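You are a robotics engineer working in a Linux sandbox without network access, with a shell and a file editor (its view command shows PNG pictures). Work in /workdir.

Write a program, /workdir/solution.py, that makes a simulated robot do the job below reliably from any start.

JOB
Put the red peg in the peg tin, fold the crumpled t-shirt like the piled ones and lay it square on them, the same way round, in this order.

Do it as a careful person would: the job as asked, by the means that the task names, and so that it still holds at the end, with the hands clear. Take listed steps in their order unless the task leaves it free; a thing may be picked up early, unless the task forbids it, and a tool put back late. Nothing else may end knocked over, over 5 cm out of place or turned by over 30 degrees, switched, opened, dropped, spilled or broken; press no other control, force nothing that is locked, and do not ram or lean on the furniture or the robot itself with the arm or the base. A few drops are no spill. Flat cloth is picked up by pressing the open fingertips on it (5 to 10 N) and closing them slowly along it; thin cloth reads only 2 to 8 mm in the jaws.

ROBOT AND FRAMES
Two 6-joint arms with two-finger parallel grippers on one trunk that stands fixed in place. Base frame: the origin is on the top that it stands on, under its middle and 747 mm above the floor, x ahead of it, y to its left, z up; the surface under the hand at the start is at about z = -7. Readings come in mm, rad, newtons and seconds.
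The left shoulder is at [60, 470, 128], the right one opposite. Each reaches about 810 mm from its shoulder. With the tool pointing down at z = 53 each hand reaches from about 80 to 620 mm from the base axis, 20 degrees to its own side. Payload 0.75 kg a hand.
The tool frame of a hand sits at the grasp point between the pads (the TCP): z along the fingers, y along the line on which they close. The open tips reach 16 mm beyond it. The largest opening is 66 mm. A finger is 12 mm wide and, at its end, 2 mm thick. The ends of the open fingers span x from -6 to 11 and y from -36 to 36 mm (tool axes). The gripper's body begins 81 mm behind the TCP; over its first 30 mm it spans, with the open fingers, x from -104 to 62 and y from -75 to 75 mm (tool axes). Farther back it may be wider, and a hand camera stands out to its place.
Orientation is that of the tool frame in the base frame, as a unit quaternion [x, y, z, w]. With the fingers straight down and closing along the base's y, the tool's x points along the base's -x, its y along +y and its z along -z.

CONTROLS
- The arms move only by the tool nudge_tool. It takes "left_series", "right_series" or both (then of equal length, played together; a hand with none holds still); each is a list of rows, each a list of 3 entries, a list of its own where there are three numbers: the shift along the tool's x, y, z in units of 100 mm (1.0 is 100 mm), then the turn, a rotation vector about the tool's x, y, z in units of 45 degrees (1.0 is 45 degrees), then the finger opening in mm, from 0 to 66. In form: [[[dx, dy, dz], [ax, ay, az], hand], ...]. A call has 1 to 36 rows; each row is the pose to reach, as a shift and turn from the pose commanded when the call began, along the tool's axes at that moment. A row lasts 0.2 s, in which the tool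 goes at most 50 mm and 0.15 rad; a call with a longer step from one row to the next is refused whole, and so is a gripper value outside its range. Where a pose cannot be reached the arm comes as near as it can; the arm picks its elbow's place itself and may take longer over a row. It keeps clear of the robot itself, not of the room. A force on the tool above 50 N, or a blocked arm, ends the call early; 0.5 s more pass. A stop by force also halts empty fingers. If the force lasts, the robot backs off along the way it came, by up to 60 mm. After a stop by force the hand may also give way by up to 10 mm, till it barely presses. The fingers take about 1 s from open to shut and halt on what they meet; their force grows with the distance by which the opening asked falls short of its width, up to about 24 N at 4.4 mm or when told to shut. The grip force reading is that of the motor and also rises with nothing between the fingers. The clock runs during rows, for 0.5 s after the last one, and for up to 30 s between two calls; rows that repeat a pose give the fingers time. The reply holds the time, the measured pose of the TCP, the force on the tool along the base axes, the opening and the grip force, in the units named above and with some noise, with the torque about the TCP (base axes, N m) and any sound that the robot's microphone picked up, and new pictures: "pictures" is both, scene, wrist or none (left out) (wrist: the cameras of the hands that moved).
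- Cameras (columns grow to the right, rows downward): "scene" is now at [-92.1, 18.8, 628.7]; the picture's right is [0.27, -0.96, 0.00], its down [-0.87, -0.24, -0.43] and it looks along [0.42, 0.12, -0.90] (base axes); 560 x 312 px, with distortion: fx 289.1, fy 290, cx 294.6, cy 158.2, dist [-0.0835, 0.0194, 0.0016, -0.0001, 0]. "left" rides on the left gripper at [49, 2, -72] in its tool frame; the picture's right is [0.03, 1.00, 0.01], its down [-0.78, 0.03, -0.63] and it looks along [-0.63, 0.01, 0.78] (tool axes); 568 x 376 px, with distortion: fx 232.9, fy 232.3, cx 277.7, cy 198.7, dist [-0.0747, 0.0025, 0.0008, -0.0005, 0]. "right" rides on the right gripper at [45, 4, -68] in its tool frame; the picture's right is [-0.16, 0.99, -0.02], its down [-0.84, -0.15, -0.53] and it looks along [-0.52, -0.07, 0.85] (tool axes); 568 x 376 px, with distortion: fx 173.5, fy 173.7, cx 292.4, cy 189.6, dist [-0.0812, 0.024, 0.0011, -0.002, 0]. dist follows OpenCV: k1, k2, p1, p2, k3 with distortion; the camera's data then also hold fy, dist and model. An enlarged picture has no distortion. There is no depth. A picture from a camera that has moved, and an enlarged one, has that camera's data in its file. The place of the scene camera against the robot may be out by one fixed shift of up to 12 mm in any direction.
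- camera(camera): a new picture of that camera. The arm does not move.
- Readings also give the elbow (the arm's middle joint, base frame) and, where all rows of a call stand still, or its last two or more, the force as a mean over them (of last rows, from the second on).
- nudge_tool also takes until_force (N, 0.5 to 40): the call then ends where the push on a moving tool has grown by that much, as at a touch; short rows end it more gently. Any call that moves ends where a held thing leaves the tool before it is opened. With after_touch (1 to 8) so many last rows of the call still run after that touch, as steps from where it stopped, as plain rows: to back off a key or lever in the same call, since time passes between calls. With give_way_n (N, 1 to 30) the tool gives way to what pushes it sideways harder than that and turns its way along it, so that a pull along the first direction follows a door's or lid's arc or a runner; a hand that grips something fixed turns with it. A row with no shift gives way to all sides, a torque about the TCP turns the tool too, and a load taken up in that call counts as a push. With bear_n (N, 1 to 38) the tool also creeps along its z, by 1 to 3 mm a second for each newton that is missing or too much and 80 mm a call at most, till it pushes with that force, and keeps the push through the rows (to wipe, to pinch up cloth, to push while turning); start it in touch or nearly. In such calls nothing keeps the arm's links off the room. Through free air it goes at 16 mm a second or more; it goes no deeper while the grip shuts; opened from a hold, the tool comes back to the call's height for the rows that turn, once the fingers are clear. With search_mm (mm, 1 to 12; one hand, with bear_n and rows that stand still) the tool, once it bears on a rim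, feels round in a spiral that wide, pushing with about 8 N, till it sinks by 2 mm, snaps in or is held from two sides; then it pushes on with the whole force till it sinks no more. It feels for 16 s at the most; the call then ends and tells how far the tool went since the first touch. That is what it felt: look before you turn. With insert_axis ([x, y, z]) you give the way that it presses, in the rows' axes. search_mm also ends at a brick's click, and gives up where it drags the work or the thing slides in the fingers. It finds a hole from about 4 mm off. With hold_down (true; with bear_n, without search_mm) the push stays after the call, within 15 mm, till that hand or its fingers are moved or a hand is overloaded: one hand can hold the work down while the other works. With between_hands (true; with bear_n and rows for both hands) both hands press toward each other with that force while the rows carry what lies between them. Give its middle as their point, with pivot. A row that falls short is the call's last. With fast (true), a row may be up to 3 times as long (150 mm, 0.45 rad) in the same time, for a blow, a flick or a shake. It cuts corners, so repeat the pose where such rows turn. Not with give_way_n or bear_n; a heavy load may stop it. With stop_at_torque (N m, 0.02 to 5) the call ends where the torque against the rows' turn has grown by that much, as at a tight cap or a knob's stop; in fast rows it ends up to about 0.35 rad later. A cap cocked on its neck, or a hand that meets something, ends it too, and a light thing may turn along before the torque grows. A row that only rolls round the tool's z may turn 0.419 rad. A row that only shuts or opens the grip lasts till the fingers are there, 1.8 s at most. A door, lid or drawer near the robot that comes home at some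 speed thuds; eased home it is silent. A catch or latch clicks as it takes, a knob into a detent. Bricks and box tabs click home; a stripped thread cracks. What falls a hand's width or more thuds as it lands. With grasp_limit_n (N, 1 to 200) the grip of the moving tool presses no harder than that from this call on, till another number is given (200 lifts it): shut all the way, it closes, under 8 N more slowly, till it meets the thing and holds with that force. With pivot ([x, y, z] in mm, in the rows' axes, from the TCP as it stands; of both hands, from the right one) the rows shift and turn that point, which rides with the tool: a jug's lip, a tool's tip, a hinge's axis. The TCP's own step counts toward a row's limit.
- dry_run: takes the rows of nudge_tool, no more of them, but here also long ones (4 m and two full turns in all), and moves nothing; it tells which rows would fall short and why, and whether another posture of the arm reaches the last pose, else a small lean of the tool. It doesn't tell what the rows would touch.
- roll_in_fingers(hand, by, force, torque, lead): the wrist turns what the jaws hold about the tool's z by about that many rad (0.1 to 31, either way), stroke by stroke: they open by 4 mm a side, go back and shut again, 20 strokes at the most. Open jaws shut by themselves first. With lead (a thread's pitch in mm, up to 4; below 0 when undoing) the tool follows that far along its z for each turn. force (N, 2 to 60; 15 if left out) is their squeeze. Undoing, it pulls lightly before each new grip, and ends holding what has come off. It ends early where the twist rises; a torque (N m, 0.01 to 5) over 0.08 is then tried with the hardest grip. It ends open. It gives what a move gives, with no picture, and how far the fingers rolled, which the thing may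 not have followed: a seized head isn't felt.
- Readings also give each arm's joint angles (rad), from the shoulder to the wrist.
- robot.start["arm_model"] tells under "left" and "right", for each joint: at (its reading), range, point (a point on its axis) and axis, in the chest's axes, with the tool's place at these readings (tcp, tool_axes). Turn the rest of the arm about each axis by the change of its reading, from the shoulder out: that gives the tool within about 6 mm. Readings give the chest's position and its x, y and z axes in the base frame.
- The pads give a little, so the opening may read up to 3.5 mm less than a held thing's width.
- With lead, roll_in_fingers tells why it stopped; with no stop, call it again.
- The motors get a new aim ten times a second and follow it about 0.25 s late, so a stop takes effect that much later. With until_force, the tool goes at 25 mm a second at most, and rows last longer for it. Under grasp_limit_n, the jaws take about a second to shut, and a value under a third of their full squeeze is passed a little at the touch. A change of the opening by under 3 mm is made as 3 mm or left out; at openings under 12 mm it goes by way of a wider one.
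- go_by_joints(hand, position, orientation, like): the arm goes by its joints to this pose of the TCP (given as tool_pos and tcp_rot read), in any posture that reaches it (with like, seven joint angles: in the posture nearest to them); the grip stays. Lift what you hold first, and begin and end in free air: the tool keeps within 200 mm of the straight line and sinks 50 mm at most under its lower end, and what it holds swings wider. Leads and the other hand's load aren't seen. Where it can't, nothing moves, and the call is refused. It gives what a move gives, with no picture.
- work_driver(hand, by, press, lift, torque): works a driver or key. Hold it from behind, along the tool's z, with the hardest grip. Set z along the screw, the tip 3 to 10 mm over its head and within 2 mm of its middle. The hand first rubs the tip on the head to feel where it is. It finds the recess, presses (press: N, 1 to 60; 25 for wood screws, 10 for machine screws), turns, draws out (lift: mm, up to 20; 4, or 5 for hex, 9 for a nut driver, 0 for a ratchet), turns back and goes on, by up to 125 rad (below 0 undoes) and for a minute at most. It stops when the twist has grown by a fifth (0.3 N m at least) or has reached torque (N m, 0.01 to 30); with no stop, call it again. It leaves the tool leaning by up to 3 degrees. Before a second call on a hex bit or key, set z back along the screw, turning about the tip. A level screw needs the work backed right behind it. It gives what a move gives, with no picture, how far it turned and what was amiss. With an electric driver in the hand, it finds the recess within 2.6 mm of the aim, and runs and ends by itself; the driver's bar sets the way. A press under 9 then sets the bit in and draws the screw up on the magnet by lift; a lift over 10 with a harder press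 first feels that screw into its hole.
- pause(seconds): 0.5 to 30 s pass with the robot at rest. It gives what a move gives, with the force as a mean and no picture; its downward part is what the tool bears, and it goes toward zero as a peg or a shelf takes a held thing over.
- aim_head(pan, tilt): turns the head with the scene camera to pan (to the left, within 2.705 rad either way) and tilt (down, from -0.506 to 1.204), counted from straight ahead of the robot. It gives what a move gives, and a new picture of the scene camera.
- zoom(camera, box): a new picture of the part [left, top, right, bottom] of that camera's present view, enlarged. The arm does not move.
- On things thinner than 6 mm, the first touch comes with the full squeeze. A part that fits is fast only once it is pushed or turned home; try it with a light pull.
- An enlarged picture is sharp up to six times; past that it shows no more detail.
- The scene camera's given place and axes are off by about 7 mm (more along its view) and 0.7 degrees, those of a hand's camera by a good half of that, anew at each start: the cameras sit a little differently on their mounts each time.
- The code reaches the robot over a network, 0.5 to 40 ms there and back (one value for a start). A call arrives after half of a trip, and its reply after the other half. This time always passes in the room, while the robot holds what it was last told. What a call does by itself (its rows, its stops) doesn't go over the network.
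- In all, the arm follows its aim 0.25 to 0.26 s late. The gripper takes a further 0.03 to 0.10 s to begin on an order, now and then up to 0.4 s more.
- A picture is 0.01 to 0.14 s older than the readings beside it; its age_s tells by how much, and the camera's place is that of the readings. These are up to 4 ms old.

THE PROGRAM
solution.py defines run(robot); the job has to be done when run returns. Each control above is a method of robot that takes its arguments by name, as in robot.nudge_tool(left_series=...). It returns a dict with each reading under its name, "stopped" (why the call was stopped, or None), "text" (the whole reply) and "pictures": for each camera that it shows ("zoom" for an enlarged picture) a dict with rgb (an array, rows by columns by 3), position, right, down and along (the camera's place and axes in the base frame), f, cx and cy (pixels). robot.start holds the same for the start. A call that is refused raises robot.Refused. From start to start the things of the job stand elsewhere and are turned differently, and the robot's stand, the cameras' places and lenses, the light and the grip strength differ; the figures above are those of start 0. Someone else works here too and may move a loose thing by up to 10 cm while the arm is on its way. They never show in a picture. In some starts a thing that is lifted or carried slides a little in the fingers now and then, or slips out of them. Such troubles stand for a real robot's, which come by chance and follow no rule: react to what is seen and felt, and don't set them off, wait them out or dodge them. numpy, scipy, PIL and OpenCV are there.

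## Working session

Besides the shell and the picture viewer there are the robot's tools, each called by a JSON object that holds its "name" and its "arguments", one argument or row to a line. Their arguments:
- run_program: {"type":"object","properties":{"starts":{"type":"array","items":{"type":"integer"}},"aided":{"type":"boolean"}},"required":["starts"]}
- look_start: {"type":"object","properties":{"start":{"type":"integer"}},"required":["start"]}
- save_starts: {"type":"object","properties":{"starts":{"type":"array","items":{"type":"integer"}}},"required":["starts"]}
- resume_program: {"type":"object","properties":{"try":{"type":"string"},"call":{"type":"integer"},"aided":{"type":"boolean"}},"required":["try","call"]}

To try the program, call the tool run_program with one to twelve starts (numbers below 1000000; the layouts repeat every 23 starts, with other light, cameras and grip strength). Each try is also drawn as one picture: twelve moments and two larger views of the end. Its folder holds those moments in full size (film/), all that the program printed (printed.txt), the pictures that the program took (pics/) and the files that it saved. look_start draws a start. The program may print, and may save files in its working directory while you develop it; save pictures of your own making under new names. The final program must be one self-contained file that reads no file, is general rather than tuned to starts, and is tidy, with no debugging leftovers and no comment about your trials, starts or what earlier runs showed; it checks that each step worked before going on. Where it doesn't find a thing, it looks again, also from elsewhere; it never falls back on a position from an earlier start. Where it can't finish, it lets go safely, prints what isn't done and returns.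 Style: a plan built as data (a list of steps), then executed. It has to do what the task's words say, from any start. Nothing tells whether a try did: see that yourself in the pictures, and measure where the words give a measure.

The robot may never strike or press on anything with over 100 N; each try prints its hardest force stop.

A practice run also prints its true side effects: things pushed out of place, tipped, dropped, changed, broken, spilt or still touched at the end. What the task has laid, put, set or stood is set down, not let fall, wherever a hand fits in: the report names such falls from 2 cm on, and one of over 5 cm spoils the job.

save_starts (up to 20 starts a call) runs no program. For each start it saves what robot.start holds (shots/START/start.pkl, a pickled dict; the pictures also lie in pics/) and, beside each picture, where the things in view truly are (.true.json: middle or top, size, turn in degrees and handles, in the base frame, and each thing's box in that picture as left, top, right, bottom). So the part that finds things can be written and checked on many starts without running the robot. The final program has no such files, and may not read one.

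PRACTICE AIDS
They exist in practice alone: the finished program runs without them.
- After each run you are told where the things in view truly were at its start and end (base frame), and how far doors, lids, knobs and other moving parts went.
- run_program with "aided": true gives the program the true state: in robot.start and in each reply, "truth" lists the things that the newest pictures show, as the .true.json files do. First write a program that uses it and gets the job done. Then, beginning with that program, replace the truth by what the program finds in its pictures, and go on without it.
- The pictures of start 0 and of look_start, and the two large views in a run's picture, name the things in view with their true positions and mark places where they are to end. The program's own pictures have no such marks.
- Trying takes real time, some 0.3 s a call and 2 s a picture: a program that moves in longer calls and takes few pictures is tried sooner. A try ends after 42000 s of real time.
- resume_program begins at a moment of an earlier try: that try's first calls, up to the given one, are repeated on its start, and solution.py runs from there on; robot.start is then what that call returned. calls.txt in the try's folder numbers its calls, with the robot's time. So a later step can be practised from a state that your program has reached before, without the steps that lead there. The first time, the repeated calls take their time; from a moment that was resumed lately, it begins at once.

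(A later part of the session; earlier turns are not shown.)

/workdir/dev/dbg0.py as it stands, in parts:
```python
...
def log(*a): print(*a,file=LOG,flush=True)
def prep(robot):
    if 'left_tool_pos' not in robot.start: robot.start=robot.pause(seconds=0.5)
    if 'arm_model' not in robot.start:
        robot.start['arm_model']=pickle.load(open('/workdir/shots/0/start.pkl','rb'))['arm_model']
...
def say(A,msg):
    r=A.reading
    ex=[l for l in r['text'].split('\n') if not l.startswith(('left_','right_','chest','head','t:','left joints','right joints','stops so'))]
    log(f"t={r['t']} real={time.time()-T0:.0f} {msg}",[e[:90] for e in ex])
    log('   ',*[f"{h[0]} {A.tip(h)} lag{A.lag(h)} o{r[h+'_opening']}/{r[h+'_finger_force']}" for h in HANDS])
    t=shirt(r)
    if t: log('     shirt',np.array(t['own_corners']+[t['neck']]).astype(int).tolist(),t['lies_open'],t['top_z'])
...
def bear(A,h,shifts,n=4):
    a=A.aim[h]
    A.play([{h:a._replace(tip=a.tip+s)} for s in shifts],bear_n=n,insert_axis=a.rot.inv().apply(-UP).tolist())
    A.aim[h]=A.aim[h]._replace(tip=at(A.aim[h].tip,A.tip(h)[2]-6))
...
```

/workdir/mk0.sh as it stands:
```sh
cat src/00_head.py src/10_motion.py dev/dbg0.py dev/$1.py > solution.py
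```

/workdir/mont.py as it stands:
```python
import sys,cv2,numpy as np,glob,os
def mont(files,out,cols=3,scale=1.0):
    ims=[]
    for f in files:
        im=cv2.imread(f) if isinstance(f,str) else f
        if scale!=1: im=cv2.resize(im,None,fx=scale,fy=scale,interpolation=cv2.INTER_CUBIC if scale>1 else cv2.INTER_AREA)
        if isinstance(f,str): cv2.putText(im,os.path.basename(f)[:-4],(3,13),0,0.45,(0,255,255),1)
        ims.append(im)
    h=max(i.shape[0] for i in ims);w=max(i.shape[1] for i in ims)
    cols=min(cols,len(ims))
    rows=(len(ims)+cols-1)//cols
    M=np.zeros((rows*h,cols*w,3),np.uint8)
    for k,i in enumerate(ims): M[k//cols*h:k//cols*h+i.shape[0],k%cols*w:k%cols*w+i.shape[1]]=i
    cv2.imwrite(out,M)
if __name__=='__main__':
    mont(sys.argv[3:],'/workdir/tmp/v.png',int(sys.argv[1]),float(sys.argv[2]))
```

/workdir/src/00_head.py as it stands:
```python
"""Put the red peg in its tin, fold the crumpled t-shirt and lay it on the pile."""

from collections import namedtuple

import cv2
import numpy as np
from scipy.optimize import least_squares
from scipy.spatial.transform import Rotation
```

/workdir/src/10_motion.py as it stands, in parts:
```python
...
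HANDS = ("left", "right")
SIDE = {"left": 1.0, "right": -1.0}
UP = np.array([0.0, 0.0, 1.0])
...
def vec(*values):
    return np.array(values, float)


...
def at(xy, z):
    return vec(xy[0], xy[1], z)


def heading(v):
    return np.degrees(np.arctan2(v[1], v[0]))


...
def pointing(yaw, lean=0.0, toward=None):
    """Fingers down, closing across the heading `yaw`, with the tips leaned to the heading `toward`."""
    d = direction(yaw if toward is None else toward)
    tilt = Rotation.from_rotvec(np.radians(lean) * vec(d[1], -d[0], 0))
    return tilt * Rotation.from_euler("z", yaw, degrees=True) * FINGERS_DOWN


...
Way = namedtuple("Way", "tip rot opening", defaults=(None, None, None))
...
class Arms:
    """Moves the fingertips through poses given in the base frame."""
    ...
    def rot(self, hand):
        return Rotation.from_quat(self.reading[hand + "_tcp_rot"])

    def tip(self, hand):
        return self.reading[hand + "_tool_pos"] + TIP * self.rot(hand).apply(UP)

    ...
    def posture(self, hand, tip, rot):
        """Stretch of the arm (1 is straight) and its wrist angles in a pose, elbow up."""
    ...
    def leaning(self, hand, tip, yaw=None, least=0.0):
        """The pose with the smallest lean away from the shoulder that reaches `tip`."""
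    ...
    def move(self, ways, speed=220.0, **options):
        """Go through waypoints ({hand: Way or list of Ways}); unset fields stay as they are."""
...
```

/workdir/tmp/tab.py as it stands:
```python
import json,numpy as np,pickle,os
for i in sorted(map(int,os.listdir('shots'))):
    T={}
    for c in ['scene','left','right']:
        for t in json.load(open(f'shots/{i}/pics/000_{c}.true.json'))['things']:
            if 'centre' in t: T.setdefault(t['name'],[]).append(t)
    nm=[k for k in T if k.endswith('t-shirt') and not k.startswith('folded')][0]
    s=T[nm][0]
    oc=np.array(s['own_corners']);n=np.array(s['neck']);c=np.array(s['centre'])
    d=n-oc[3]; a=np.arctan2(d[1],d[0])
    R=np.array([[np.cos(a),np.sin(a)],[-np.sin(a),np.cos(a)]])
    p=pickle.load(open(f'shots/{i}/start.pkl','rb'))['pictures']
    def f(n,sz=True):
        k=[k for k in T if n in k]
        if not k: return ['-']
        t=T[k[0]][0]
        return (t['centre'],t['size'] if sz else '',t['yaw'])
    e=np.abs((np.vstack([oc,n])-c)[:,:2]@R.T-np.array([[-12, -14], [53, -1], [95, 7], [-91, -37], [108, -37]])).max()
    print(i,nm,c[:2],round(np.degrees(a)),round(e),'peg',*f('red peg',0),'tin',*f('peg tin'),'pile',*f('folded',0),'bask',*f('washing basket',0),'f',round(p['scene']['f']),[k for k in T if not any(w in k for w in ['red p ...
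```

View /workdir/start0/pics/000_scene.png

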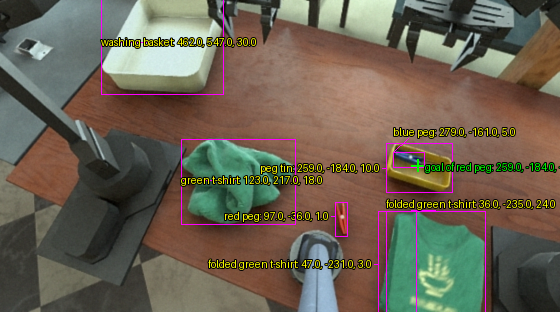

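```bash
cd /workdir; python3 tmp/tab.py | head -23 | cut -c1-260; python3 tmp/c.py; cat dev/e4.py | head -50; ls runs/014_start0 runs/014_start0/pics | head -20
```

```text
0 green t-shirt [123. 217.] 90 0 peg [97.0, -36.0, 1.0]  22.0 tin [259.0, -184.0, 10.0] [137.0, 76.0, 34.0] -94.0 pile [36.0, -235.0, 24.0]  -93.0 bask [462.0, 547.0, 30.0]  11.0 f 289 []
1 green t-shirt [ 82. 176.] 89 1 peg [273.0, 63.0, 6.0]  -23.0 tin [337.0, -160.0, 14.0] [149.0, 75.0, 33.0] -117.0 pile [8.0, -235.0, 29.0]  -95.0 bask [464.0, 498.0, 31.0]  42.0 f 240 []
2 green t-shirt [171. 227.] 127 1 peg [186.0, 58.0, 6.0]  -177.0 tin [360.0, -199.0, 14.0] [143.0, 69.0, 32.0] -96.0 pile [103.0, -227.0, 29.0]  -89.0 bask [375.0, 636.0, 34.0]  4.0 f 234 []
3 green t-shirt [171. 202.] 115 1 peg [388.0, 44.0, 0.0]  -123.0 tin [232.0, -255.0, 11.0] [139.0, 70.0, 37.0] -103.0 pile [20.0, -204.0, 23.0]  -93.0 bask [457.0, 578.0, 25.0]  -13.0 f 208 []
4 green t-shirt [151. 206.] 133 1 peg [286.0, 109.0, 3.0]  86.0 tin [311.0, -159.0, 13.0] [133.0, 80.0, 37.0] -94.0 pile [35.0, -241.0, 26.0]  -91.0 bask [414.0, 529.0, 30.0]  35.0 f 217 []
5 green t-shirt [121. 207.] 91 1 peg [129.0, -20.0, 0.0]  166.0 tin [283.0, -207.0, 9.0] [129.0, 73.0, 33.0] -105.0 pile [39.0, -248.0, 23.0]  -84.0 bask [364.0, 581.0, 27.0]  -55.0 f 282 []
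6 green t-shirt [137. 202.] 137 1 peg [101.0, 33.0, 4.0]  -149.0 tin [231.0, -192.0, 15.0] [149.0, 76.0, 36.0] -62.0 pile - bask [375.0, 583.0, 32.0]  6.0 f 238 []
7 green t-shirt [102. 216.] 129 1 peg [196.0, 18.0, 5.0]  -34.0 tin [268.0, -249.0, 14.0] [146.0, 75.0, 33.0] -118.0 pile [19.0, -199.0, 29.0]  -93.0 bask - f 218 []
8 green t-shirt [196. 206.] 106 1 peg [147.0, -29.0, 1.0]  -46.0 tin [306.0, -216.0, 10.0] [134.0, 73.0, 33.0] -92.0 pile [67.0, -242.0, 25.0]  -87.0 bask - f 264 []
9 green t-shirt [198. 171.] 123 1 peg [252.0, 42.0, 6.0]  -20.0 tin [318.0, -135.0, 16.0] [148.0, 75.0, 36.0] -61.0 pile [57.0, -188.0, 30.0]  -90.0 bask [497.0, 622.0, 32.0]  2.0 f 305 []
10 green t-shirt [112. 202.] 88 1 peg [281.0, -25.0, 6.0]  29.0 tin [361.0, -244.0, 16.0] [151.0, 77.0, 36.0] -70.0 pile [51.0, -199.0, 30.0]  -93.0 bask - f 221 []
11 green t-shirt [113. 150.] 117 1 peg [401.0, 53.0, 4.0]  -153.0 tin [301.0, -204.0, 14.0] [136.0, 77.0, 35.0] -103.0 pile [54.0, -195.0, 28.0]  -96.0 bask - f 221 []
12 green t-shirt [135. 174.] 102 1 peg [110.0, 3.0, 6.0]  65.0 tin [325.0, -128.0, 15.0] [150.0, 80.0, 33.0] -77.0 pile [32.0, -235.0, 30.0]  -97.0 bask [495.0, 568.0, 34.0]  11.0 f 255 []
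13 green t-shirt [171. 163.] 125 1 peg [318.0, -11.0, 6.0]  -63.0 tin [234.0, -275.0, 17.0] [146.0, 73.0, 37.0] -106.0 pile [-18.0, -229.0, 29.0]  -91.0 bask [459.0, 440.0, 32.0]  -22.0 f 230 []
14 green t-shirt [205. 146.] 93 1 peg [355.0, -21.0, 3.0]  -76.0 tin [333.0, -197.0, 14.0] [138.0, 71.0, 37.0] -96.0 pile [94.0, -218.0, 27.0]  -92.0 bask - f 232 []
15 green t-shirt [159. 192.] 106 1 peg [279.0, 18.0, 7.0]  104.0 tin [349.0, -167.0, 16.0] [135.0, 81.0, 35.0] -108.0 pile [54.0, -225.0, 30.0]  -89.0 bask [461.0, 556.0, 37.0]  -3.0 f 288 []
16 green t-shirt [172. 190.] 113 1 peg [382.0, 118.0, 7.0]  -147.0 tin [323.0, -153.0, 16.0] [133.0, 70.0, 34.0] -83.0 pile [29.0, -180.0, 30.0]  -97.0 bask [478.0, 528.0, 34.0]  3.0 f 289 []
17 green t-shirt [176. 220.] 94 1 peg [302.0, 114.0, 5.0]  -155.0 tin [338.0, -138.0, 16.0] [149.0, 72.0, 37.0] -73.0 pile [56.0, -254.0, 28.0]  -91.0 bask [491.0, 604.0, 33.0]  -3.0 f 240 []
18 green t-shirt [117. 213.] 98 1 peg [118.0, 27.0, -1.0]  6.0 tin [384.0, -84.0, 9.0] [142.0, 75.0, 36.0] -76.0 pile [61.0, -244.0, 22.0]  -88.0 bask [455.0, 585.0, 26.0]  -23.0 f 270 []
19 green t-shirt [ 50. 159.] 121 1 peg [251.0, -32.0, 2.0]  99.0 tin [304.0, -222.0, 12.0] [147.0, 76.0, 37.0] -101.0 pile [0.0, -231.0, 25.0]  -86.0 bask - f 236 []
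20 green t-shirt [182. 183.] 91 1 peg [101.0, 24.0, 4.0]  43.0 tin [317.0, -199.0, 13.0] [143.0, 76.0, 35.0] -94.0 pile [39.0, -232.0, 26.0]  -95.0 bask - f 267 []
21 green t-shirt [169. 140.] 129 1 peg [114.0, -77.0, 2.0]  -22.0 tin [322.0, -197.0, 12.0] [150.0, 71.0, 34.0] -95.0 pile [12.0, -225.0, 26.0]  -82.0 bask [365.0, 543.0, 30.0]  35.0 f 234 []
22 green t-shirt [224. 184.] 115 1 peg [296.0, 19.0, 6.0]  117.0 tin [325.0, -211.0, 14.0] [140.0, 69.0, 34.0] -71.0 pile [67.0, -216.0, 29.0]  -84.0 bask [423.0, 569.0, 31.0]  5.0 f 208 []
0 [ 84.3  11.1 -79.4  22.6   3.9   0.5  21.7   9.6 -22.6] raw 49.8 minscore 0.2
    [ 22   4  93  13   8   8  85  27 147   4   4  82   7  62  60  42  39  41  58  64  81  10  66  36  38  77  44  81  30  69  92  18  88  19  35  21  21  37  52  40  40 109 110]
5 [  9.2   6.3 -20.1  19.4 -19.6  -2.9  -4.1   7.6   5. ] raw 33.2 minscore 0.36
    [ 10  10  21  56  44  14  15   4   4   4   1  54  55  32  32  34  94 102  26  83 105  12  74  67  70  70  18  26  28  37  31  33  19   8  73  21  23  80  52  28  99]
6 [46.7  2.3 -9.6  4.   0.9 13.6  8.4  8.4  0.5] raw 47.5 minscore 0.25
    [ 89   7   7  92  16 144  57   8  86   8   7   7   5  50  50  30  26  27   8  98  62  14  85 142 143  35  19 134  13  26  28  38  38  39  13   0   3  28 100  76  94  58  32]
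7 [ 138.8   -3.  -187.1  120.1  -29.9  -87.4    3.9    2.1   -0.5] raw 57.7 minscore 0.28
    [ 64  46  50  77  54  71  23  35 115  39  18  83  25  18  45  40  43  45  54  63  58  60  34  35  31  10  31 112  59 135  50  66  18  24  30  89  83  46  53  33  47  53  60]
8 [  23.7  113.9 -119.6 -224.4  -71.1    0.3  -21.9   11.9   19.3] raw 39.9 minscore 0.21
    [ 71  22  16  73  57  51  41  20  94  35  36 100  39  65  21  23  11   5  48  93  53 119  39  31  59  28   3   6  48  56  48  82 152  97  29  25  52  28   9  42  61  68 104]
12 [  30.6   50.8 -219.   -75.9 -226.9    8.8    3.5   -0.4   -0.6] raw 71.7 minscore 0.24
    [ 50  21  65  39  26  93  67 152 145  31   7  12  59  42  62  65  67  70   7  32 132 122  86  18  18  55  16  16  48  25  68  45 198 146  48  38  29  10  43   3  52 132 151]
19 [ 28.   11.4 -65.8  53.1 -55.5 -18.7 -47.6  -7.9  48.9] raw 57.4 minscore 0.31
    [ 91  23  25  95  27  57  55  37  38   9  82  83  48  55  57  48  94  93  53  86 115 105  37   1   3 164 132 128   9 127  65  25  35  76  21   3   6  95 107  90  87  30  34]
20 [ 40.5  25.2 -66.9  58.9 -29.4 -53.2  30.   15.  -17.3] raw 51.4 minscore 0.3
    [  9   6   6  17  15  13 104  94 137  10   7   8  12  76  77  39  49 130  72  57  15  48  39  26  41 123  29  82  17  14  27  21  69   6  42  25  27  35  55  33  38  83  86]
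def run(robot):
    b=Bot(robot);shots=[];T=[]
    t0=time.time()
    p=b.call('aim_head',pan=0.1,tilt=1.08)['pictures']['scene']
    def snap(h,tag):
        u,v=project(p,b.pos(h)+16*b.rot(h).apply([0,0,1]))
        try: shots.append((h,tag,b.pos(h),b.rot(h).as_quat(),b.last[h+'_joint angles'],b.pic([u-48,v-27,u+48,v+27])))
        except robot.Refused as e: print(e)
    b.move(left=inplane('left',(300,560,260),0)+(0,),right=inplane('right',(300,-520,260),0)+(0,))
    views=[b.pic()]+[b.pic([u,v,u+240,v+134]) for u in (70,260) for v in (0,90,178)]
    pts={'left':[(520,250,0,0,1),(520,250,25,60,1),(520,0,35,30,1),(420,130,0,0,1),(420,130,25,-20,1),(380,0,20,0,1),(230,-20,0,0,2),(200,-150,35,0,2)],
         'right':[(520,-30,30,0,1),(520,30,45,-30,1),(430,120,45,-20,1),(480,-300,0,0,1),(380,0,20,0,1),(230,-20,0,0,2),(230,-20,25,20,2),(200,-150,0,0,2)]}
    import io,contextlib
    for h in HANDS:
        for x,y,lean,spin,touch in pts[h]:
            R=pointing(np.degrees(np.arctan2(y,x+92))+spin,lean,azim(h,(x,y)));P=V(x,y,0)-16*R.apply([0,0,1])
            b.move(**{h:(P+V(0,0,150),R)});snap(h,'high')
            b.move(**{h:(P+V(0,0,15 if touch==1 else 60),R)});snap(h,'low')
            if touch==1:
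                c=b.cmd[h]
                with contextlib.redirect_stdout(io.StringIO()): b.move(**{h:(P+V(0,0,-35),R)},speed=25,until_force=4)
                b.cmd[h]=(V(*c[0][:2],b.pos(h)[2]),c[1]);snap(h,'touch')
                T.append(round(float((b.pos(h)+16*b.rot(h).apply([0,0,1]))[2]),1))
            b.move(**{h:(P+V(0,0,150),R)})
        b.move(**{h:inplane(h,(300,560 if h=='left' else -520,260),0)})
    pickle.dump((shots,views,robot.start['truth']),open('log.pkl','wb'))
    print(T,'wall',round(t0%1000),round(time.time()-t0))
runs/014_start0:
calls.txt
film
film.png
log.pkl
pics
printed.txt
solution.py

runs/014_start0/pics:
000_left.json
000_left.png
000_right.json
000_right.png
000_scene.json
000_scene.png
001_scene.json
001_scene.png
003_scene.json
003_scene.png
```

View /workdir/tmp/v.png

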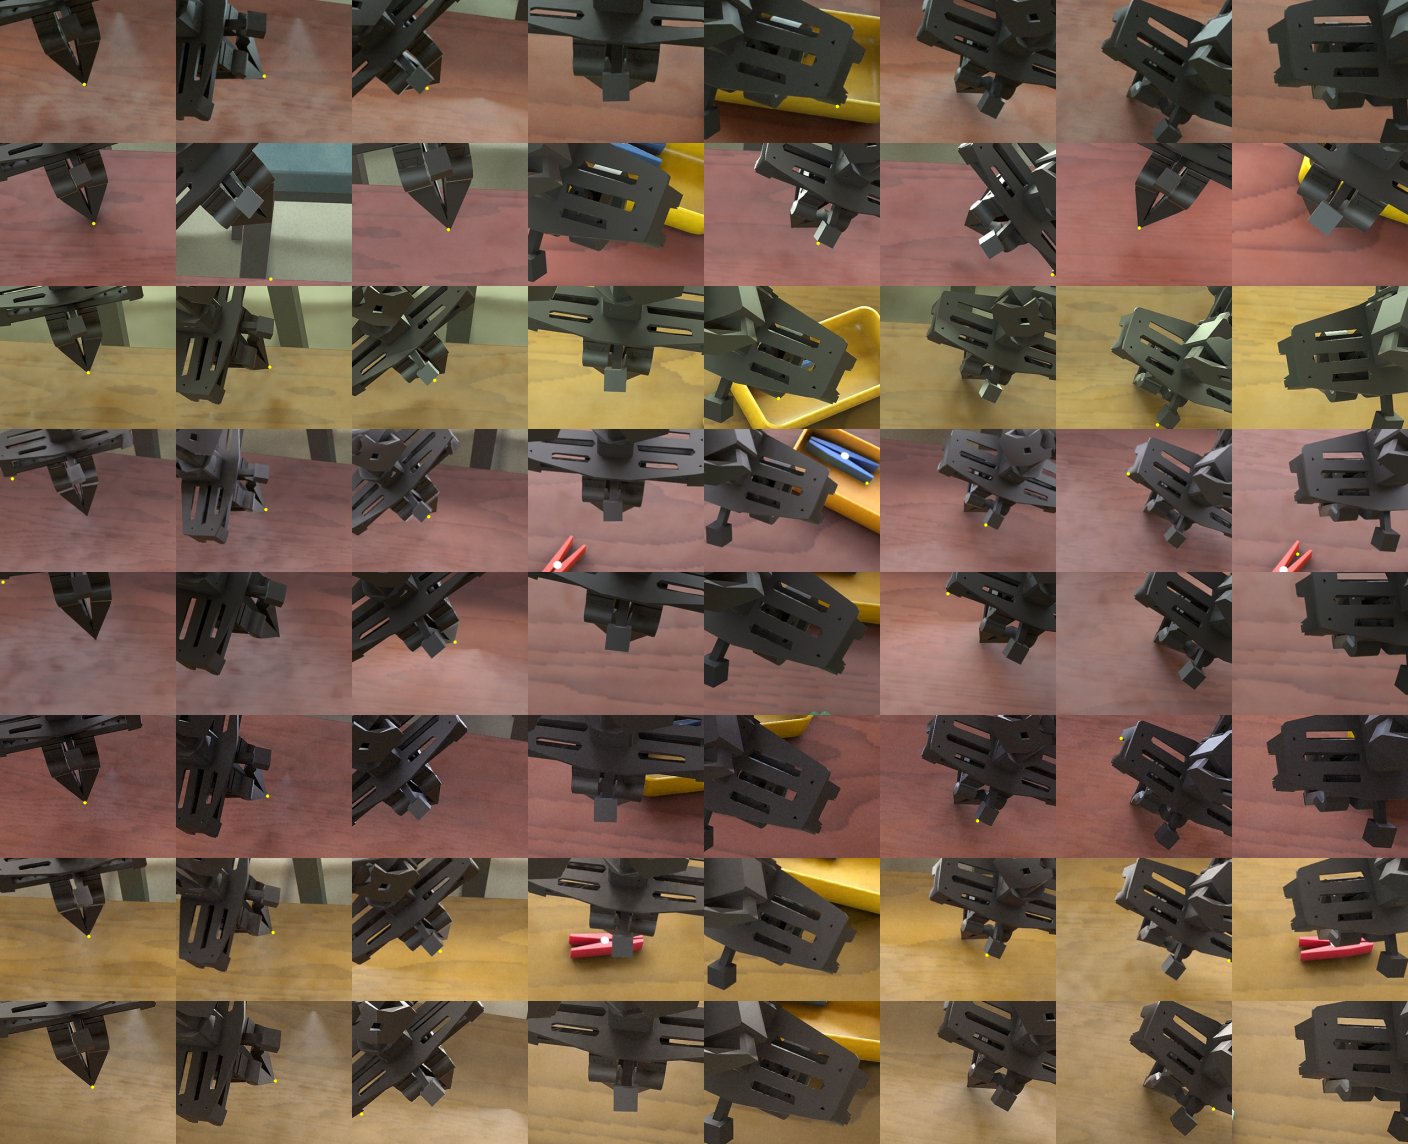

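```bash
cd /workdir; cat > src/20_camera.py <<'EOF'

# ---------------------------------------------------------------- cameras

class Picture:
    """A picture with its camera; `error` shifts (mm) and turns (rad) the camera in its own axes."""

    def __init__(self, data, error=np.zeros(6)):
        self.data, self.rgb = data, data["rgb"]
        axes = np.array([data["right"], data["down"], data["along"]], float).T
        self.position = data["position"] + axes @ error[:3]
        self.axes = axes @ Rotation.from_rotvec(error[3:6]).as_matrix()
        self.focal = vec(data["f"], data.get("fy", data["f"]))
        self.centre = vec(data["cx"], data["cy"])
        self.radial = data.get("dist", (0, 0))[:2]

    def bulge(self, flat):
        r2 = np.minimum((flat**2).sum(-1, keepdims=True), 5.0)
        return 1 + self.radial[0] * r2 + self.radial[1] * r2**2

    def project(self, points):
        local = (points - self.position) @ self.axes
        flat = local[..., :2] / np.maximum(local[..., 2:], 1.0)
        return self.centre + self.focal * flat * self.bulge(flat)

    def ray(self, pixels):
        flat = seen = (pixels - self.centre) / self.focal
        for _ in range(8):
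            flat = seen / self.bulge(flat)
        return flat @ self.axes[:, :2].T + self.axes[:, 2]

    def on_level(self, pixels, z):
        """Where (x, y) the rays of these pixels meet the level `z`."""
        ray = self.ray(pixels)
        return self.position[:2] + ray[..., :2] * (z - self.position[2]) / np.minimum(ray[..., 2:], -1e-3)

EOF
cat > dev/e11.py <<'EOF'
def run(robot):
    prep(robot);A=Arms(robot);shots=[];T={}
    A.move({h:A.leaning(h,(250,SIDE[h]*560,300))._replace(opening=0) for h in HANDS})
    r=robot.aim_head(pan=0.0,tilt=1.19);P=Picture(r['pictures']['scene']);truth=r['truth']+robot.start['truth']
    def zoom(pts):
        uv=P.project(np.array(pts,float));lo,hi=uv.min(0),uv.max(0);full=vec(560,312)
        size=full*np.clip(((hi-lo)/full).max(),1/6,1);c=np.clip((lo+hi-size)/2,0,full-size)
        return robot.zoom(camera='scene',box=[*c,*(c+size)])['pictures']['zoom']
    views=[P.data]+[zoom([(x,y,0) for x in xs for y in ys]) for xs,ys in [((50,450),(-350,200)),((-60,350),(0,380)),((-140,230),(-380,-60))]]
    for t in truth:
        if 'centre' in t: T.setdefault(t['name'],vec(*t['centre']))
    for n in ('red peg','peg tin'): views.append(zoom([T[n]+vec(a,b,0) for a in (-90,90) for b in (-90,90)]))
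    def free(p): return all(np.linalg.norm(T[n][:2]-p)>d for n,d in [('green t-shirt',170),('peg tin',115),('red peg',65),('folded green t-shirt',180)])
    pts={'left':[(520,250),(500,60),(400,250),(380,20),(230,-20),(200,200)],'right':[(500,-60),(500,-280),(380,-20),(230,20),(200,-250),(100,-200)]}
    for h in HANDS:
        for p in pts[h]:
            p=vec(*p);d=p-P.position[:2];a=heading(d);L=max(0,54-np.degrees(np.arctan2(np.linalg.norm(d),630)))
            for dy in (0,-25*SIDE[h]):
                R=pointing(a+dy,L,a+180)
                if not(A.posture(h,at(p,90),R).stretch<0.985 and A.posture(h,at(p,90),R).bend<2.15): log('skip',h,p,dy,A.posture(h,at(p,90),R));continue
                A.move({h:Way(at(p,90),R)})
                def snap(tag): shots.append((h,tag,A.tip(h),A.rot(h).as_quat(),zoom([A.tip(h)+vec(a,b,0) for a in (-55,55) for b in (-55,55)])))
                snap('high')
                if free(p):
                    A.move({h:Way(at(p,22),R)});bear(A,h,[0*UP]*10);snap('touch');say(A,'touch');A.move({h:Way(at(p,90),R)})
        A.move({h:[Way(A.aim[h].tip+100*UP),A.leaning(h,(250,SIDE[h]*560,300))]})
    W=[]
    for n,z in (('red peg',110),('red peg',55),('peg tin',130),('peg tin',80)):
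        A.move({'right':A.leaning('right',at(T[n],z+40),yaw=30)._replace(opening=50)});A.move({'right':Way(at(T[n],z))},pictures='wrist');W.append((n,A.tip('right'),A.reading['pictures']['right']))
    pickle.dump((shots,views,truth,W),open('log.pkl','wb'))
EOF
echo 'cat src/00_head.py src/10_motion.py src/20_camera.py dev/dbg0.py dev/$1.py > solution.py' > mk0.sh; sh mk0.sh e11
```

```text
(no output)
```

{"name": "run_program", "arguments": {
  "starts": [1,2,3,4,6,9,13,16,17,18,19,21],
  "aided": true
}}

```text
start 1: the program ran to its end; ended at 93 s after 89 calls; force stops 0; side effects: none; picture: runs/036_start1/film.png
truly, at the start (base frame, mm): red peg middle [273.0, 63.0, 6.0], turned -23.0 degrees; peg tin top [337.0, -160.0, 1.0], turned -117.0 degrees; green t-shirt middle [82.0, 176.0, 23.0], its own corners (two of the hem, then the upper outer ends) [[96.0, 164.0, -1.0], [84.0, 230.0, -1.0], [77.0, 271.0, 3.0], [118.0, 84.0, -1.0]], the middle of its top edge [122.0, 284.0, -1.0], 24% lying open; blue peg middle [366.0, -145.0, 9.0], turned -117.0 degrees; peg tin middle [337.0, -160.0, 14.0], turned -117.0 degrees; folded green t-shirt middle [8.0, -235.0, 29.0], turned -95.0 degrees; folded green t-shirt middle [18.0, -234.0, 8.0], turned -98.0 degrees; washing basket middle [464.0, 498.0, 31.0], turned 42.0 degrees
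truly, at the end (base frame, mm): red peg middle [273.0, 63.0, 6.0], turned -23.0 degrees; peg tin top [337.0, -160.0, 1.0], turned -117.0 degrees; green t-shirt middle [82.0, 176.0, 23.0], its own corners (two of the hem, then the upper outer ends) [[96.0, 164.0, -1.0], [84.0, 230.0, -1.0], [77.0, 271.0, 3.0], [118.0, 84.0, -1.0]], the middle of its top edge [122.0, 284.0, -1.0], 24% lying open; peg tin middle [337.0, -160.0, 14.0], turned -117.0 degrees; blue peg middle [366.0, -145.0, 9.0], turned -117.0 degrees; folded green t-shirt middle [18.0, -234.0, 8.0], turned -98.0 degrees; folded green t-shirt middle [8.0, -235.0, 29.0], turned -95.0 degrees; washing basket middle [464.0, 498.0, 31.0], turned 42.0 degrees

start 2: the program ran to its end; ended at 84 s after 81 calls; force stops 0; side effects: none; picture: runs/036_start2/film.png
truly, at the start (base frame, mm): red peg middle [186.0, 58.0, 6.0], turned -177.0 degrees; peg tin top [360.0, -199.0, 2.0], turned -96.0 degrees; green t-shirt middle [171.0, 227.0, 24.0], its own corners (two of the hem, then the upper outer ends) [[190.0, 226.0, -1.0], [140.0, 270.0, -1.0], [108.0, 298.0, 3.0], [256.0, 177.0, -1.0]], the middle of its top edge [136.0, 336.0, -1.0], 24% lying open; blue peg middle [380.0, -175.0, 10.0], turned -96.0 degrees; peg tin middle [360.0, -199.0, 14.0], turned -96.0 degrees; washing basket middle [375.0, 636.0, 34.0], turned 4.0 degrees; folded green t-shirt middle [103.0, -227.0, 29.0], turned -89.0 degrees; folded green t-shirt middle [113.0, -227.0, 8.0], turned -92.0 degrees
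truly, at the end (base frame, mm): red peg middle [186.0, 58.0, 6.0], turned -177.0 degrees; peg tin top [360.0, -199.0, 2.0], turned -96.0 degrees; green t-shirt middle [171.0, 227.0, 24.0], its own corners (two of the hem, then the upper outer ends) [[190.0, 226.0, -1.0], [140.0, 270.0, -1.0], [108.0, 298.0, 3.0], [256.0, 177.0, -1.0]], the middle of its top edge [136.0, 336.0, -1.0], 24% lying open; peg tin middle [360.0, -199.0, 14.0], turned -96.0 degrees; blue peg middle [380.0, -175.0, 10.0], turned -96.0 degrees; folded green t-shirt middle [103.0, -227.0, 29.0], turned -89.0 degrees; folded green t-shirt middle [113.0, -227.0, 8.0], turned -92.0 degrees; washing basket middle [375.0, 636.0, 34.0], turned 4.0 degrees

start 3: the program ran to its end; ended at 95 s after 89 calls; force stops 0; side effects: none; picture: runs/036_start3/film.png
truly, at the start (base frame, mm): red peg middle [388.0, 44.0, 0.0], turned -123.0 degrees; peg tin top [232.0, -255.0, -4.0], turned -103.0 degrees; green t-shirt middle [171.0, 202.0, 18.0], its own corners (two of the hem, then the upper outer ends) [[189.0, 197.0, -7.0], [150.0, 251.0, -7.0], [125.0, 285.0, -3.0], [244.0, 135.0, -7.0]], the middle of its top edge [160.0, 316.0, -6.0], 24% lying open; blue peg middle [255.0, -235.0, 5.0], turned -103.0 degrees; peg tin middle [232.0, -255.0, 11.0], turned -103.0 degrees; folded green t-shirt middle [20.0, -204.0, 23.0], turned -93.0 degrees; folded green t-shirt middle [31.0, -200.0, 2.0], turned -96.0 degrees; washing basket middle [457.0, 578.0, 25.0], turned -13.0 degrees
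truly, at the end (base frame, mm): red peg middle [388.0, 44.0, 0.0], turned -123.0 degrees; peg tin top [232.0, -255.0, -4.0], turned -103.0 degrees; green t-shirt middle [171.0, 202.0, 18.0], its own corners (two of the hem, then the upper outer ends) [[189.0, 197.0, -7.0], [150.0, 251.0, -7.0], [125.0, 285.0, -3.0], [244.0, 135.0, -7.0]], the middle of its top edge [160.0, 316.0, -6.0], 24% lying open; peg tin middle [232.0, -255.0, 11.0], turned -103.0 degrees; blue peg middle [255.0, -235.0, 5.0], turned -103.0 degrees; folded green t-shirt middle [20.0, -204.0, 23.0], turned -93.0 degrees; folded green t-shirt middle [31.0, -200.0, 2.0], turned -96.0 degrees; washing basket middle [457.0, 578.0, 25.0], turned -13.0 degrees

start 4: the program ran to its end; ended at 94 s after 89 calls; force stops 0; side effects: none; picture: runs/036_start4/film.png
truly, at the start (base frame, mm): red peg middle [286.0, 109.0, 3.0], turned 86.0 degrees; peg tin top [311.0, -159.0, -1.0], turned -94.0 degrees; green t-shirt middle [151.0, 206.0, 20.0], its own corners (two of the hem, then the upper outer ends) [[170.0, 207.0, -4.0], [116.0, 246.0, -4.0], [82.0, 271.0, 0.0], [240.0, 164.0, -4.0]], the middle of its top edge [105.0, 311.0, -4.0], 24% lying open; blue peg middle [332.0, -136.0, 8.0], turned -94.0 degrees; peg tin middle [311.0, -159.0, 13.0], turned -94.0 degrees; washing basket middle [414.0, 529.0, 30.0], turned 35.0 degrees; folded green t-shirt middle [35.0, -241.0, 26.0], turned -91.0 degrees; folded green t-shirt middle [45.0, -239.0, 5.0], turned -93.0 degrees
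truly, at the end (base frame, mm): red peg middle [286.0, 109.0, 3.0], turned 86.0 degrees; peg tin top [311.0, -159.0, -1.0], turned -94.0 degrees; green t-shirt middle [151.0, 206.0, 20.0], its own corners (two of the hem, then the upper outer ends) [[170.0, 207.0, -4.0], [116.0, 246.0, -4.0], [82.0, 271.0, 0.0], [240.0, 164.0, -4.0]], the middle of its top edge [105.0, 311.0, -4.0], 24% lying open; peg tin middle [311.0, -159.0, 13.0], turned -94.0 degrees; blue peg middle [332.0, -136.0, 8.0], turned -94.0 degrees; folded green t-shirt middle [45.0, -239.0, 5.0], turned -93.0 degrees; folded green t-shirt middle [35.0, -241.0, 26.0], turned -91.0 degrees; washing basket middle [414.0, 529.0, 30.0], turned 35.0 degrees

start 6: the program crashed; ended at 6 s after 9 calls; force stops 0; side effects: none; picture: runs/036_start6/film.png
truly, at the start (base frame, mm): red peg middle [101.0, 33.0, 4.0], turned -149.0 degrees; peg tin top [231.0, -192.0, 1.0], turned -62.0 degrees; green t-shirt middle [137.0, 202.0, 22.0], its own corners (two of the hem, then the upper outer ends) [[155.0, 204.0, -2.0], [99.0, 240.0, -2.0], [63.0, 262.0, 2.0], [229.0, 167.0, -2.0]], the middle of its top edge [84.0, 304.0, -2.0], 24% lying open; washing basket middle [375.0, 583.0, 32.0], turned 6.0 degrees; peg tin middle [231.0, -192.0, 15.0], turned -62.0 degrees; blue peg middle [235.0, -159.0, 9.0], turned -62.0 degrees
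truly, at the end (base frame, mm): red peg middle [101.0, 33.0, 4.0], turned -149.0 degrees; peg tin top [231.0, -192.0, 1.0], turned -62.0 degrees; green t-shirt middle [137.0, 202.0, 22.0], its own corners (two of the hem, then the upper outer ends) [[155.0, 204.0, -2.0], [99.0, 240.0, -2.0], [63.0, 262.0, 2.0], [229.0, 167.0, -2.0]], the middle of its top edge [84.0, 304.0, -2.0], 24% lying open; washing basket middle [375.0, 583.0, 32.0], turned 6.0 degrees
Traceback (most recent call last):
  File "solution.py", line 341, in run
    if free(p):
       ~~~~^^^
  File "solution.py", line 330, in free
    def free(p): return all(np.linalg.norm(T[n][:2]-p)>d for n,d in [('green t-shirt',170),('peg tin',115),('red peg',65),('folded green t-shirt',180)])
                        ~~~^^^^^^^^^^^^^^^^^^^^^^^^^^^^^^^^^^^^^^^^^^^^^^^^^^^^^^^^^^^^^^^^^^^^^^^^^^^^^^^^^^^^^^^^^^^^^^^^^^^^^^^^^^^^^^^^^^^^^^^^^^^^^
  File "solution.py", line 330, in <genexpr>
    def free(p): return all(np.linalg.norm(T[n][:2]-p)>d for n,d in [('green t-shirt',170),('peg tin',115),('red peg',65),('folded green t-shirt',180)])
                                           ~^^^
KeyError: 'folded green t-shirt'

start 9: the program ran to its end; ended at 85 s after 81 calls; force stops 0; side effects: none; picture: runs/036_start9/film.png
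truly, at the start (base frame, mm): red peg middle [252.0, 42.0, 6.0], turned -20.0 degrees; peg tin top [318.0, -135.0, 3.0], turned -61.0 degrees; green t-shirt middle [198.0, 171.0, 24.0], its own corners (two of the hem, then the upper outer ends) [[216.0, 168.0, 0.0], [170.0, 217.0, 0.0], [141.0, 247.0, 4.0], [279.0, 114.0, -1.0]], the middle of its top edge [171.0, 283.0, 0.0], 24% lying open; blue peg middle [322.0, -102.0, 10.0], turned -61.0 degrees; peg tin middle [318.0, -135.0, 16.0], turned -61.0 degrees; washing basket middle [497.0, 622.0, 32.0], turned 2.0 degrees; folded green t-shirt middle [57.0, -188.0, 30.0], turned -90.0 degrees; folded green t-shirt middle [67.0, -184.0, 9.0], turned -92.0 degrees
truly, at the end (base frame, mm): red peg middle [252.0, 42.0, 6.0], turned -20.0 degrees; peg tin top [318.0, -135.0, 3.0], turned -61.0 degrees; green t-shirt middle [198.0, 171.0, 24.0], its own corners (two of the hem, then the upper outer ends) [[216.0, 168.0, 0.0], [170.0, 217.0, 0.0], [141.0, 247.0, 4.0], [279.0, 114.0, -1.0]], the middle of its top edge [171.0, 283.0, 0.0], 24% lying open; peg tin middle [318.0, -135.0, 16.0], turned -61.0 degrees; blue peg middle [322.0, -102.0, 10.0], turned -61.0 degrees; folded green t-shirt middle [67.0, -184.0, 9.0], turned -92.0 degrees; folded green t-shirt middle [57.0, -188.0, 30.0], turned -90.0 degrees; washing basket middle [497.0, 622.0, 32.0], turned 2.0 degrees

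start 13: the program ran to its end; ended at 86 s after 81 calls; force stops 0; side effects: none; picture: runs/036_start13/film.png
truly, at the start (base frame, mm): red peg middle [318.0, -11.0, 6.0], turned -63.0 degrees; peg tin top [234.0, -275.0, 3.0], turned -106.0 degrees; green t-shirt middle [171.0, 163.0, 24.0], its own corners (two of the hem, then the upper outer ends) [[190.0, 162.0, 0.0], [142.0, 208.0, 0.0], [111.0, 237.0, 4.0], [254.0, 110.0, -1.0]], the middle of its top edge [140.0, 274.0, 0.0], 24% lying open; blue peg middle [259.0, -255.0, 11.0], turned -106.0 degrees; peg tin middle [234.0, -275.0, 17.0], turned -106.0 degrees; washing basket middle [459.0, 440.0, 32.0], turned -22.0 degrees; folded green t-shirt middle [-18.0, -229.0, 29.0], turned -91.0 degrees
truly, at the end (base frame, mm): red peg middle [318.0, -11.0, 6.0], turned -63.0 degrees; peg tin top [234.0, -275.0, 3.0], turned -106.0 degrees; green t-shirt middle [171.0, 163.0, 24.0], its own corners (two of the hem, then the upper outer ends) [[190.0, 162.0, 0.0], [142.0, 208.0, 0.0], [111.0, 237.0, 4.0], [254.0, 110.0, -1.0]], the middle of its top edge [140.0, 274.0, 0.0], 24% lying open; peg tin middle [234.0, -275.0, 17.0], turned -106.0 degrees; blue peg middle [259.0, -255.0, 11.0], turned -106.0 degrees; folded green t-shirt middle [-18.0, -229.0, 29.0], turned -91.0 degrees; folded green t-shirt middle [-5.0, -222.0, 8.0], turned -93.0 degrees; washing basket middle [459.0, 441.0, 32.0], turned -21.0 degrees

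start 16: the program ran to its end; ended at 105 s after 97 calls; force stops 0; side effects: none; picture: runs/036_start16/film.png
truly, at the start (base frame, mm): red peg middle [382.0, 118.0, 7.0], turned -147.0 degrees; peg tin top [323.0, -153.0, 3.0], turned -83.0 degrees; green t-shirt middle [172.0, 190.0, 24.0], its own corners (two of the hem, then the upper outer ends) [[190.0, 184.0, 0.0], [153.0, 240.0, 0.0], [129.0, 275.0, 4.0], [242.0, 120.0, 0.0]], the middle of its top edge [165.0, 305.0, 0.0], 24% lying open; blue peg middle [338.0, -128.0, 11.0], turned -83.0 degrees; peg tin middle [323.0, -153.0, 16.0], turned -83.0 degrees; folded green t-shirt middle [29.0, -180.0, 30.0], turned -97.0 degrees; folded green t-shirt middle [39.0, -180.0, 9.0], turned -100.0 degrees; washing basket middle [478.0, 528.0, 34.0], turned 3.0 degrees
truly, at the end (base frame, mm): red peg middle [382.0, 118.0, 7.0], turned -147.0 degrees; peg tin top [323.0, -153.0, 3.0], turned -83.0 degrees; green t-shirt middle [172.0, 190.0, 24.0], its own corners (two of the hem, then the upper outer ends) [[190.0, 184.0, 0.0], [153.0, 240.0, 0.0], [129.0, 275.0, 4.0], [242.0, 120.0, 0.0]], the middle of its top edge [165.0, 305.0, 0.0], 24% lying open; peg tin middle [323.0, -153.0, 16.0], turned -83.0 degrees; blue peg middle [338.0, -128.0, 11.0], turned -83.0 degrees; folded green t-shirt middle [39.0, -180.0, 9.0], turned -100.0 degrees; folded green t-shirt middle [29.0, -180.0, 30.0], turned -97.0 degrees; washing basket middle [478.0, 528.0, 34.0], turned 3.0 degrees

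start 17: the program ran to its end; ended at 94 s after 89 calls; force stops 0; side effects: none; picture: runs/036_start17/film.png
truly, at the start (base frame, mm): red peg middle [302.0, 114.0, 5.0], turned -155.0 degrees; peg tin top [338.0, -138.0, 1.0], turned -73.0 degrees; green t-shirt middle [176.0, 220.0, 23.0], its own corners (two of the hem, then the upper outer ends) [[191.0, 209.0, -2.0], [174.0, 273.0, -1.0], [162.0, 314.0, 3.0], [220.0, 132.0, -2.0]], the middle of its top edge [206.0, 331.0, -1.0], 24% lying open; blue peg middle [348.0, -107.0, 10.0], turned -73.0 degrees; peg tin middle [338.0, -138.0, 16.0], turned -73.0 degrees; washing basket middle [491.0, 604.0, 33.0], turned -3.0 degrees; folded green t-shirt middle [56.0, -254.0, 28.0], turned -91.0 degrees; folded green t-shirt middle [66.0, -251.0, 7.0], turned -93.0 degrees
truly, at the end (base frame, mm): red peg middle [302.0, 114.0, 5.0], turned -155.0 degrees; peg tin top [338.0, -138.0, 1.0], turned -73.0 degrees; green t-shirt middle [176.0, 220.0, 23.0], its own corners (two of the hem, then the upper outer ends) [[191.0, 209.0, -2.0], [174.0, 273.0, -1.0], [162.0, 314.0, 3.0], [220.0, 132.0, -2.0]], the middle of its top edge [206.0, 331.0, -1.0], 24% lying open; peg tin middle [338.0, -138.0, 16.0], turned -73.0 degrees; blue peg middle [348.0, -107.0, 10.0], turned -73.0 degrees; folded green t-shirt middle [66.0, -251.0, 7.0], turned -93.0 degrees; folded green t-shirt middle [56.0, -254.0, 28.0], turned -91.0 degrees; washing basket middle [491.0, 604.0, 33.0], turned -3.0 degrees

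start 18: the program ran to its end; ended at 93 s after 89 calls; force stops 0; side effects: none; picture: runs/036_start18/film.png
truly, at the start (base frame, mm): red peg middle [118.0, 27.0, -1.0], turned 6.0 degrees; peg tin top [384.0, -84.0, -5.0], turned -76.0 degrees; green t-shirt middle [117.0, 213.0, 16.0], its own corners (two of the hem, then the upper outer ends) [[133.0, 203.0, -8.0], [111.0, 266.0, -8.0], [97.0, 306.0, -4.0], [167.0, 128.0, -9.0]], the middle of its top edge [140.0, 326.0, -8.0], 24% lying open; blue peg middle [396.0, -55.0, 3.0], turned -76.0 degrees; peg tin middle [384.0, -84.0, 9.0], turned -76.0 degrees; folded green t-shirt middle [61.0, -244.0, 22.0], turned -88.0 degrees; washing basket middle [455.0, 585.0, 26.0], turned -23.0 degrees; folded green t-shirt middle [71.0, -240.0, 1.0], turned -91.0 degrees
truly, at the end (base frame, mm): red peg middle [118.0, 27.0, -1.0], turned 6.0 degrees; peg tin top [384.0, -84.0, -5.0], turned -76.0 degrees; green t-shirt middle [117.0, 213.0, 16.0], its own corners (two of the hem, then the upper outer ends) [[133.0, 203.0, -8.0], [111.0, 266.0, -8.0], [97.0, 306.0, -4.0], [167.0, 128.0, -9.0]], the middle of its top edge [140.0, 326.0, -8.0], 24% lying open; peg tin middle [384.0, -84.0, 9.0], turned -76.0 degrees; blue peg middle [396.0, -55.0, 3.0], turned -76.0 degrees; folded green t-shirt middle [71.0, -240.0, 1.0], turned -91.0 degrees; folded green t-shirt middle [61.0, -244.0, 22.0], turned -88.0 degrees; washing basket middle [455.0, 585.0, 26.0], turned -23.0 degrees

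start 19: the program ran to its end; ended at 75 s after 73 calls; force stops 0; side effects: none; picture: runs/036_start19/film.png
truly, at the start (base frame, mm): red peg middle [251.0, -32.0, 2.0], turned 99.0 degrees; peg tin top [304.0, -222.0, -2.0], turned -101.0 degrees; green t-shirt middle [50.0, 159.0, 19.0], its own corners (two of the hem, then the upper outer ends) [[69.0, 156.0, -5.0], [24.0, 206.0, -5.0], [-5.0, 236.0, -1.0], [130.0, 101.0, -6.0]], the middle of its top edge [26.0, 272.0, -5.0], 24% lying open; blue peg middle [328.0, -200.0, 6.0], turned -101.0 degrees; peg tin middle [304.0, -222.0, 12.0], turned -101.0 degrees; folded green t-shirt middle [0.0, -231.0, 25.0], turned -86.0 degrees; folded green t-shirt middle [10.0, -226.0, 4.0], turned -89.0 degrees
truly, at the end (base frame, mm): red peg middle [251.0, -32.0, 2.0], turned 99.0 degrees; peg tin top [304.0, -222.0, -2.0], turned -101.0 degrees; green t-shirt middle [50.0, 159.0, 19.0], its own corners (two of the hem, then the upper outer ends) [[69.0, 156.0, -5.0], [24.0, 206.0, -5.0], [-5.0, 236.0, -1.0], [130.0, 101.0, -6.0]], the middle of its top edge [26.0, 272.0, -5.0], 24% lying open; peg tin middle [304.0, -222.0, 12.0], turned -101.0 degrees; blue peg middle [328.0, -200.0, 6.0], turned -101.0 degrees; folded green t-shirt middle [0.0, -231.0, 25.0], turned -86.0 degrees; folded green t-shirt middle [10.0, -226.0, 4.0], turned -89.0 degrees; washing basket middle [348.0, 521.0, 29.0], turned -3.0 degrees

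start 21: the program ran to its end; ended at 93 s after 89 calls; force stops 0; side effects: none; picture: runs/036_start21/film.png
truly, at the start (base frame, mm): red peg middle [114.0, -77.0, 2.0], turned -22.0 degrees; peg tin top [322.0, -197.0, -2.0], turned -95.0 degrees; green t-shirt middle [169.0, 140.0, 20.0], its own corners (two of the hem, then the upper outer ends) [[188.0, 140.0, -4.0], [136.0, 182.0, -4.0], [103.0, 209.0, 0.0], [256.0, 93.0, -5.0]], the middle of its top edge [129.0, 248.0, -4.0], 24% lying open; blue peg middle [342.0, -172.0, 6.0], turned -95.0 degrees; peg tin middle [322.0, -197.0, 12.0], turned -95.0 degrees; folded green t-shirt middle [12.0, -225.0, 26.0], turned -82.0 degrees; folded green t-shirt middle [24.0, -217.0, 5.0], turned -85.0 degrees; washing basket middle [365.0, 543.0, 30.0], turned 35.0 degrees
truly, at the end (base frame, mm): red peg middle [114.0, -77.0, 2.0], turned -22.0 degrees; peg tin top [322.0, -197.0, -2.0], turned -95.0 degrees; green t-shirt middle [169.0, 140.0, 20.0], its own corners (two of the hem, then the upper outer ends) [[188.0, 140.0, -4.0], [136.0, 182.0, -4.0], [103.0, 209.0, 0.0], [256.0, 93.0, -5.0]], the middle of its top edge [129.0, 248.0, -4.0], 24% lying open; peg tin middle [322.0, -197.0, 12.0], turned -95.0 degrees; blue peg middle [342.0, -172.0, 6.0], turned -95.0 degrees; washing basket middle [365.0, 543.0, 30.0], turned 35.0 degrees; folded green t-shirt middle [12.0, -225.0, 26.0], turned -82.0 degrees; folded green t-shirt middle [24.0, -217.0, 5.0], turned -85.0 degrees
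```

```bash
cd /workdir; cat runs/036_start1/log.txt | cut -c1-200 | head -8; cat > tmp/base.py <<'EOF'
import sys,glob,pickle,os,json
sys.path[:0]=['/workdir']
import mont
for f in sorted(glob.glob('/workdir/src/*.py')): exec(compile(open(f).read(),f,'exec'))
np.set_printoptions(precision=1,suppress=True,linewidth=200)
EOF
cat > tmp/c2.py <<'EOF'
exec(open('tmp/base.py').read())
def find_fingertips(picture, tip, rot):
    """Pixel of the point of the shut fingers: the end of a dark wedge."""
    _, across, along = rot.as_matrix().T
    middle = picture.project(tip)
    def wedge(length, margin):
        half = 1.5 + 0.48 * length
        outline = tip + np.array([1.5 * across, half * across - length * along, -half * across - length * along, -1.5 * across])
        mask = np.zeros((201, 201), np.uint8)
        cv2.fillPoly(mask, [np.round((picture.project(outline) - middle + 100) * 16).astype(np.int32)], 1, shift=4)
        return cv2.dilate(mask, cv2.getStructuringElement(cv2.MORPH_ELLIPSE, (2 * margin + 1,) * 2)) > 0
    red = np.log(cv2.GaussianBlur(picture.rgb[..., 0].astype(np.float32), (0, 0), 1.0) + 10)
    dark, light = np.percentile(red, (4, 70))
    body = np.clip(2 * (light - red) / (light - dark) - 0.5, 0, 1)
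    inner, ring = wedge(28, 0), wedge(22, 12) & ~wedge(60, 0)
    fit = cv2.filter2D(body, -1, (inner / inner.sum() - ring / ring.sum()).astype(np.float32))
    _, best, _, pixel = cv2.minMaxLoc(fit)
    return vec(*pixel), best
ims=[];ALL={}
for s in [1,2,3,4,9,13,16,17,18,19,21]:
    shots,views,tr,W=pickle.load(open(f'runs/036_start{s}/log.pkl','rb'))
    D=[]
    for i,(h,tag,T,Q,pic) in enumerate(shots):
        R=Rotation.from_quat(Q);uv,sc=find_fingertips(Picture(pic),T,R)
        D.append((h,tag,T,R,{k:v for k,v in pic.items() if k!='rgb'}|{'rgb':None},uv,sc))
        if sc<0.55 or (s==1 and i%4==1):
            im=pic['rgb'][:,:,::-1].copy();cv2.circle(im,tuple(uv.astype(int)),4,(0,255,255),-1);cv2.putText(im,f'{s} {i} {sc:.2f}',(110,300),0,1,(255,255,255),2);ims.append(im[:,100:460])
    ALL[s]=D
    print(s,len(D),np.round(np.percentile([d[-1] for d in D],[0,10,50]),2).tolist())
pickle.dump(ALL,open('tmp/sight.pkl','wb'))
print(len(ims));mont.mont(ims[:48],'tmp/v.png',8,0.45)
EOF
python3 tmp/c2.py
```

```text
t=10.3 real=11 touch []
    l [523.3 250.6  -1. ] lag[3.3 0.6 6. ] o0.0/24.3 r [ 246.1 -561.2  292.8] lag[-3.9 -1.2 -7.2] o0.0/26.1
     shirt [[96, 164, -1], [84, 230, -1], [77, 271, 3], [118, 84, -1], [122, 284, -1]] 0.24 71.0
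t=16.2 real=16 touch []
    l [522.7 249.6  -1.1] lag[ 2.7 -0.4  6. ] o0.0/24.7 r [ 246.1 -561.2  292.8] lag[-3.9 -1.2 -7.2] o0.0/25.3
     shirt [[96, 164, -1], [84, 230, -1], [77, 271, 3], [118, 84, -1], [122, 284, -1]] 0.24 71.0
skip left [500.  60.] 0 Posture(stretch=np.float64(1.0756026850607145), roll=np.float64(-0.14200705029004212), bend=np.float64(1.9650225880105474), spin=np.float64(-0.8500525244817745))
skip left [500.  60.] -25.0 Posture(stretch=np.float64(1.0756026850607145), roll=np.float64(-0.14200705029004207), bend=np.float64(1.9650225880105472), spin=np.float64(-0.41372021148319205))
1 26 [0.62, 0.75, 0.91]
2 24 [0.6, 0.73, 0.9]
3 26 [0.69, 0.85, 0.89]
4 26 [0.73, 0.85, 0.9]
9 24 [0.54, 0.68, 0.91]
13 24 [0.55, 0.61, 0.87]
16 28 [0.56, 0.83, 0.91]
17 26 [0.59, 0.81, 0.89]
18 26 [0.73, 0.87, 0.91]
19 22 [0.83, 0.86, 0.92]
21 26 [0.81, 0.89, 0.92]
10
```

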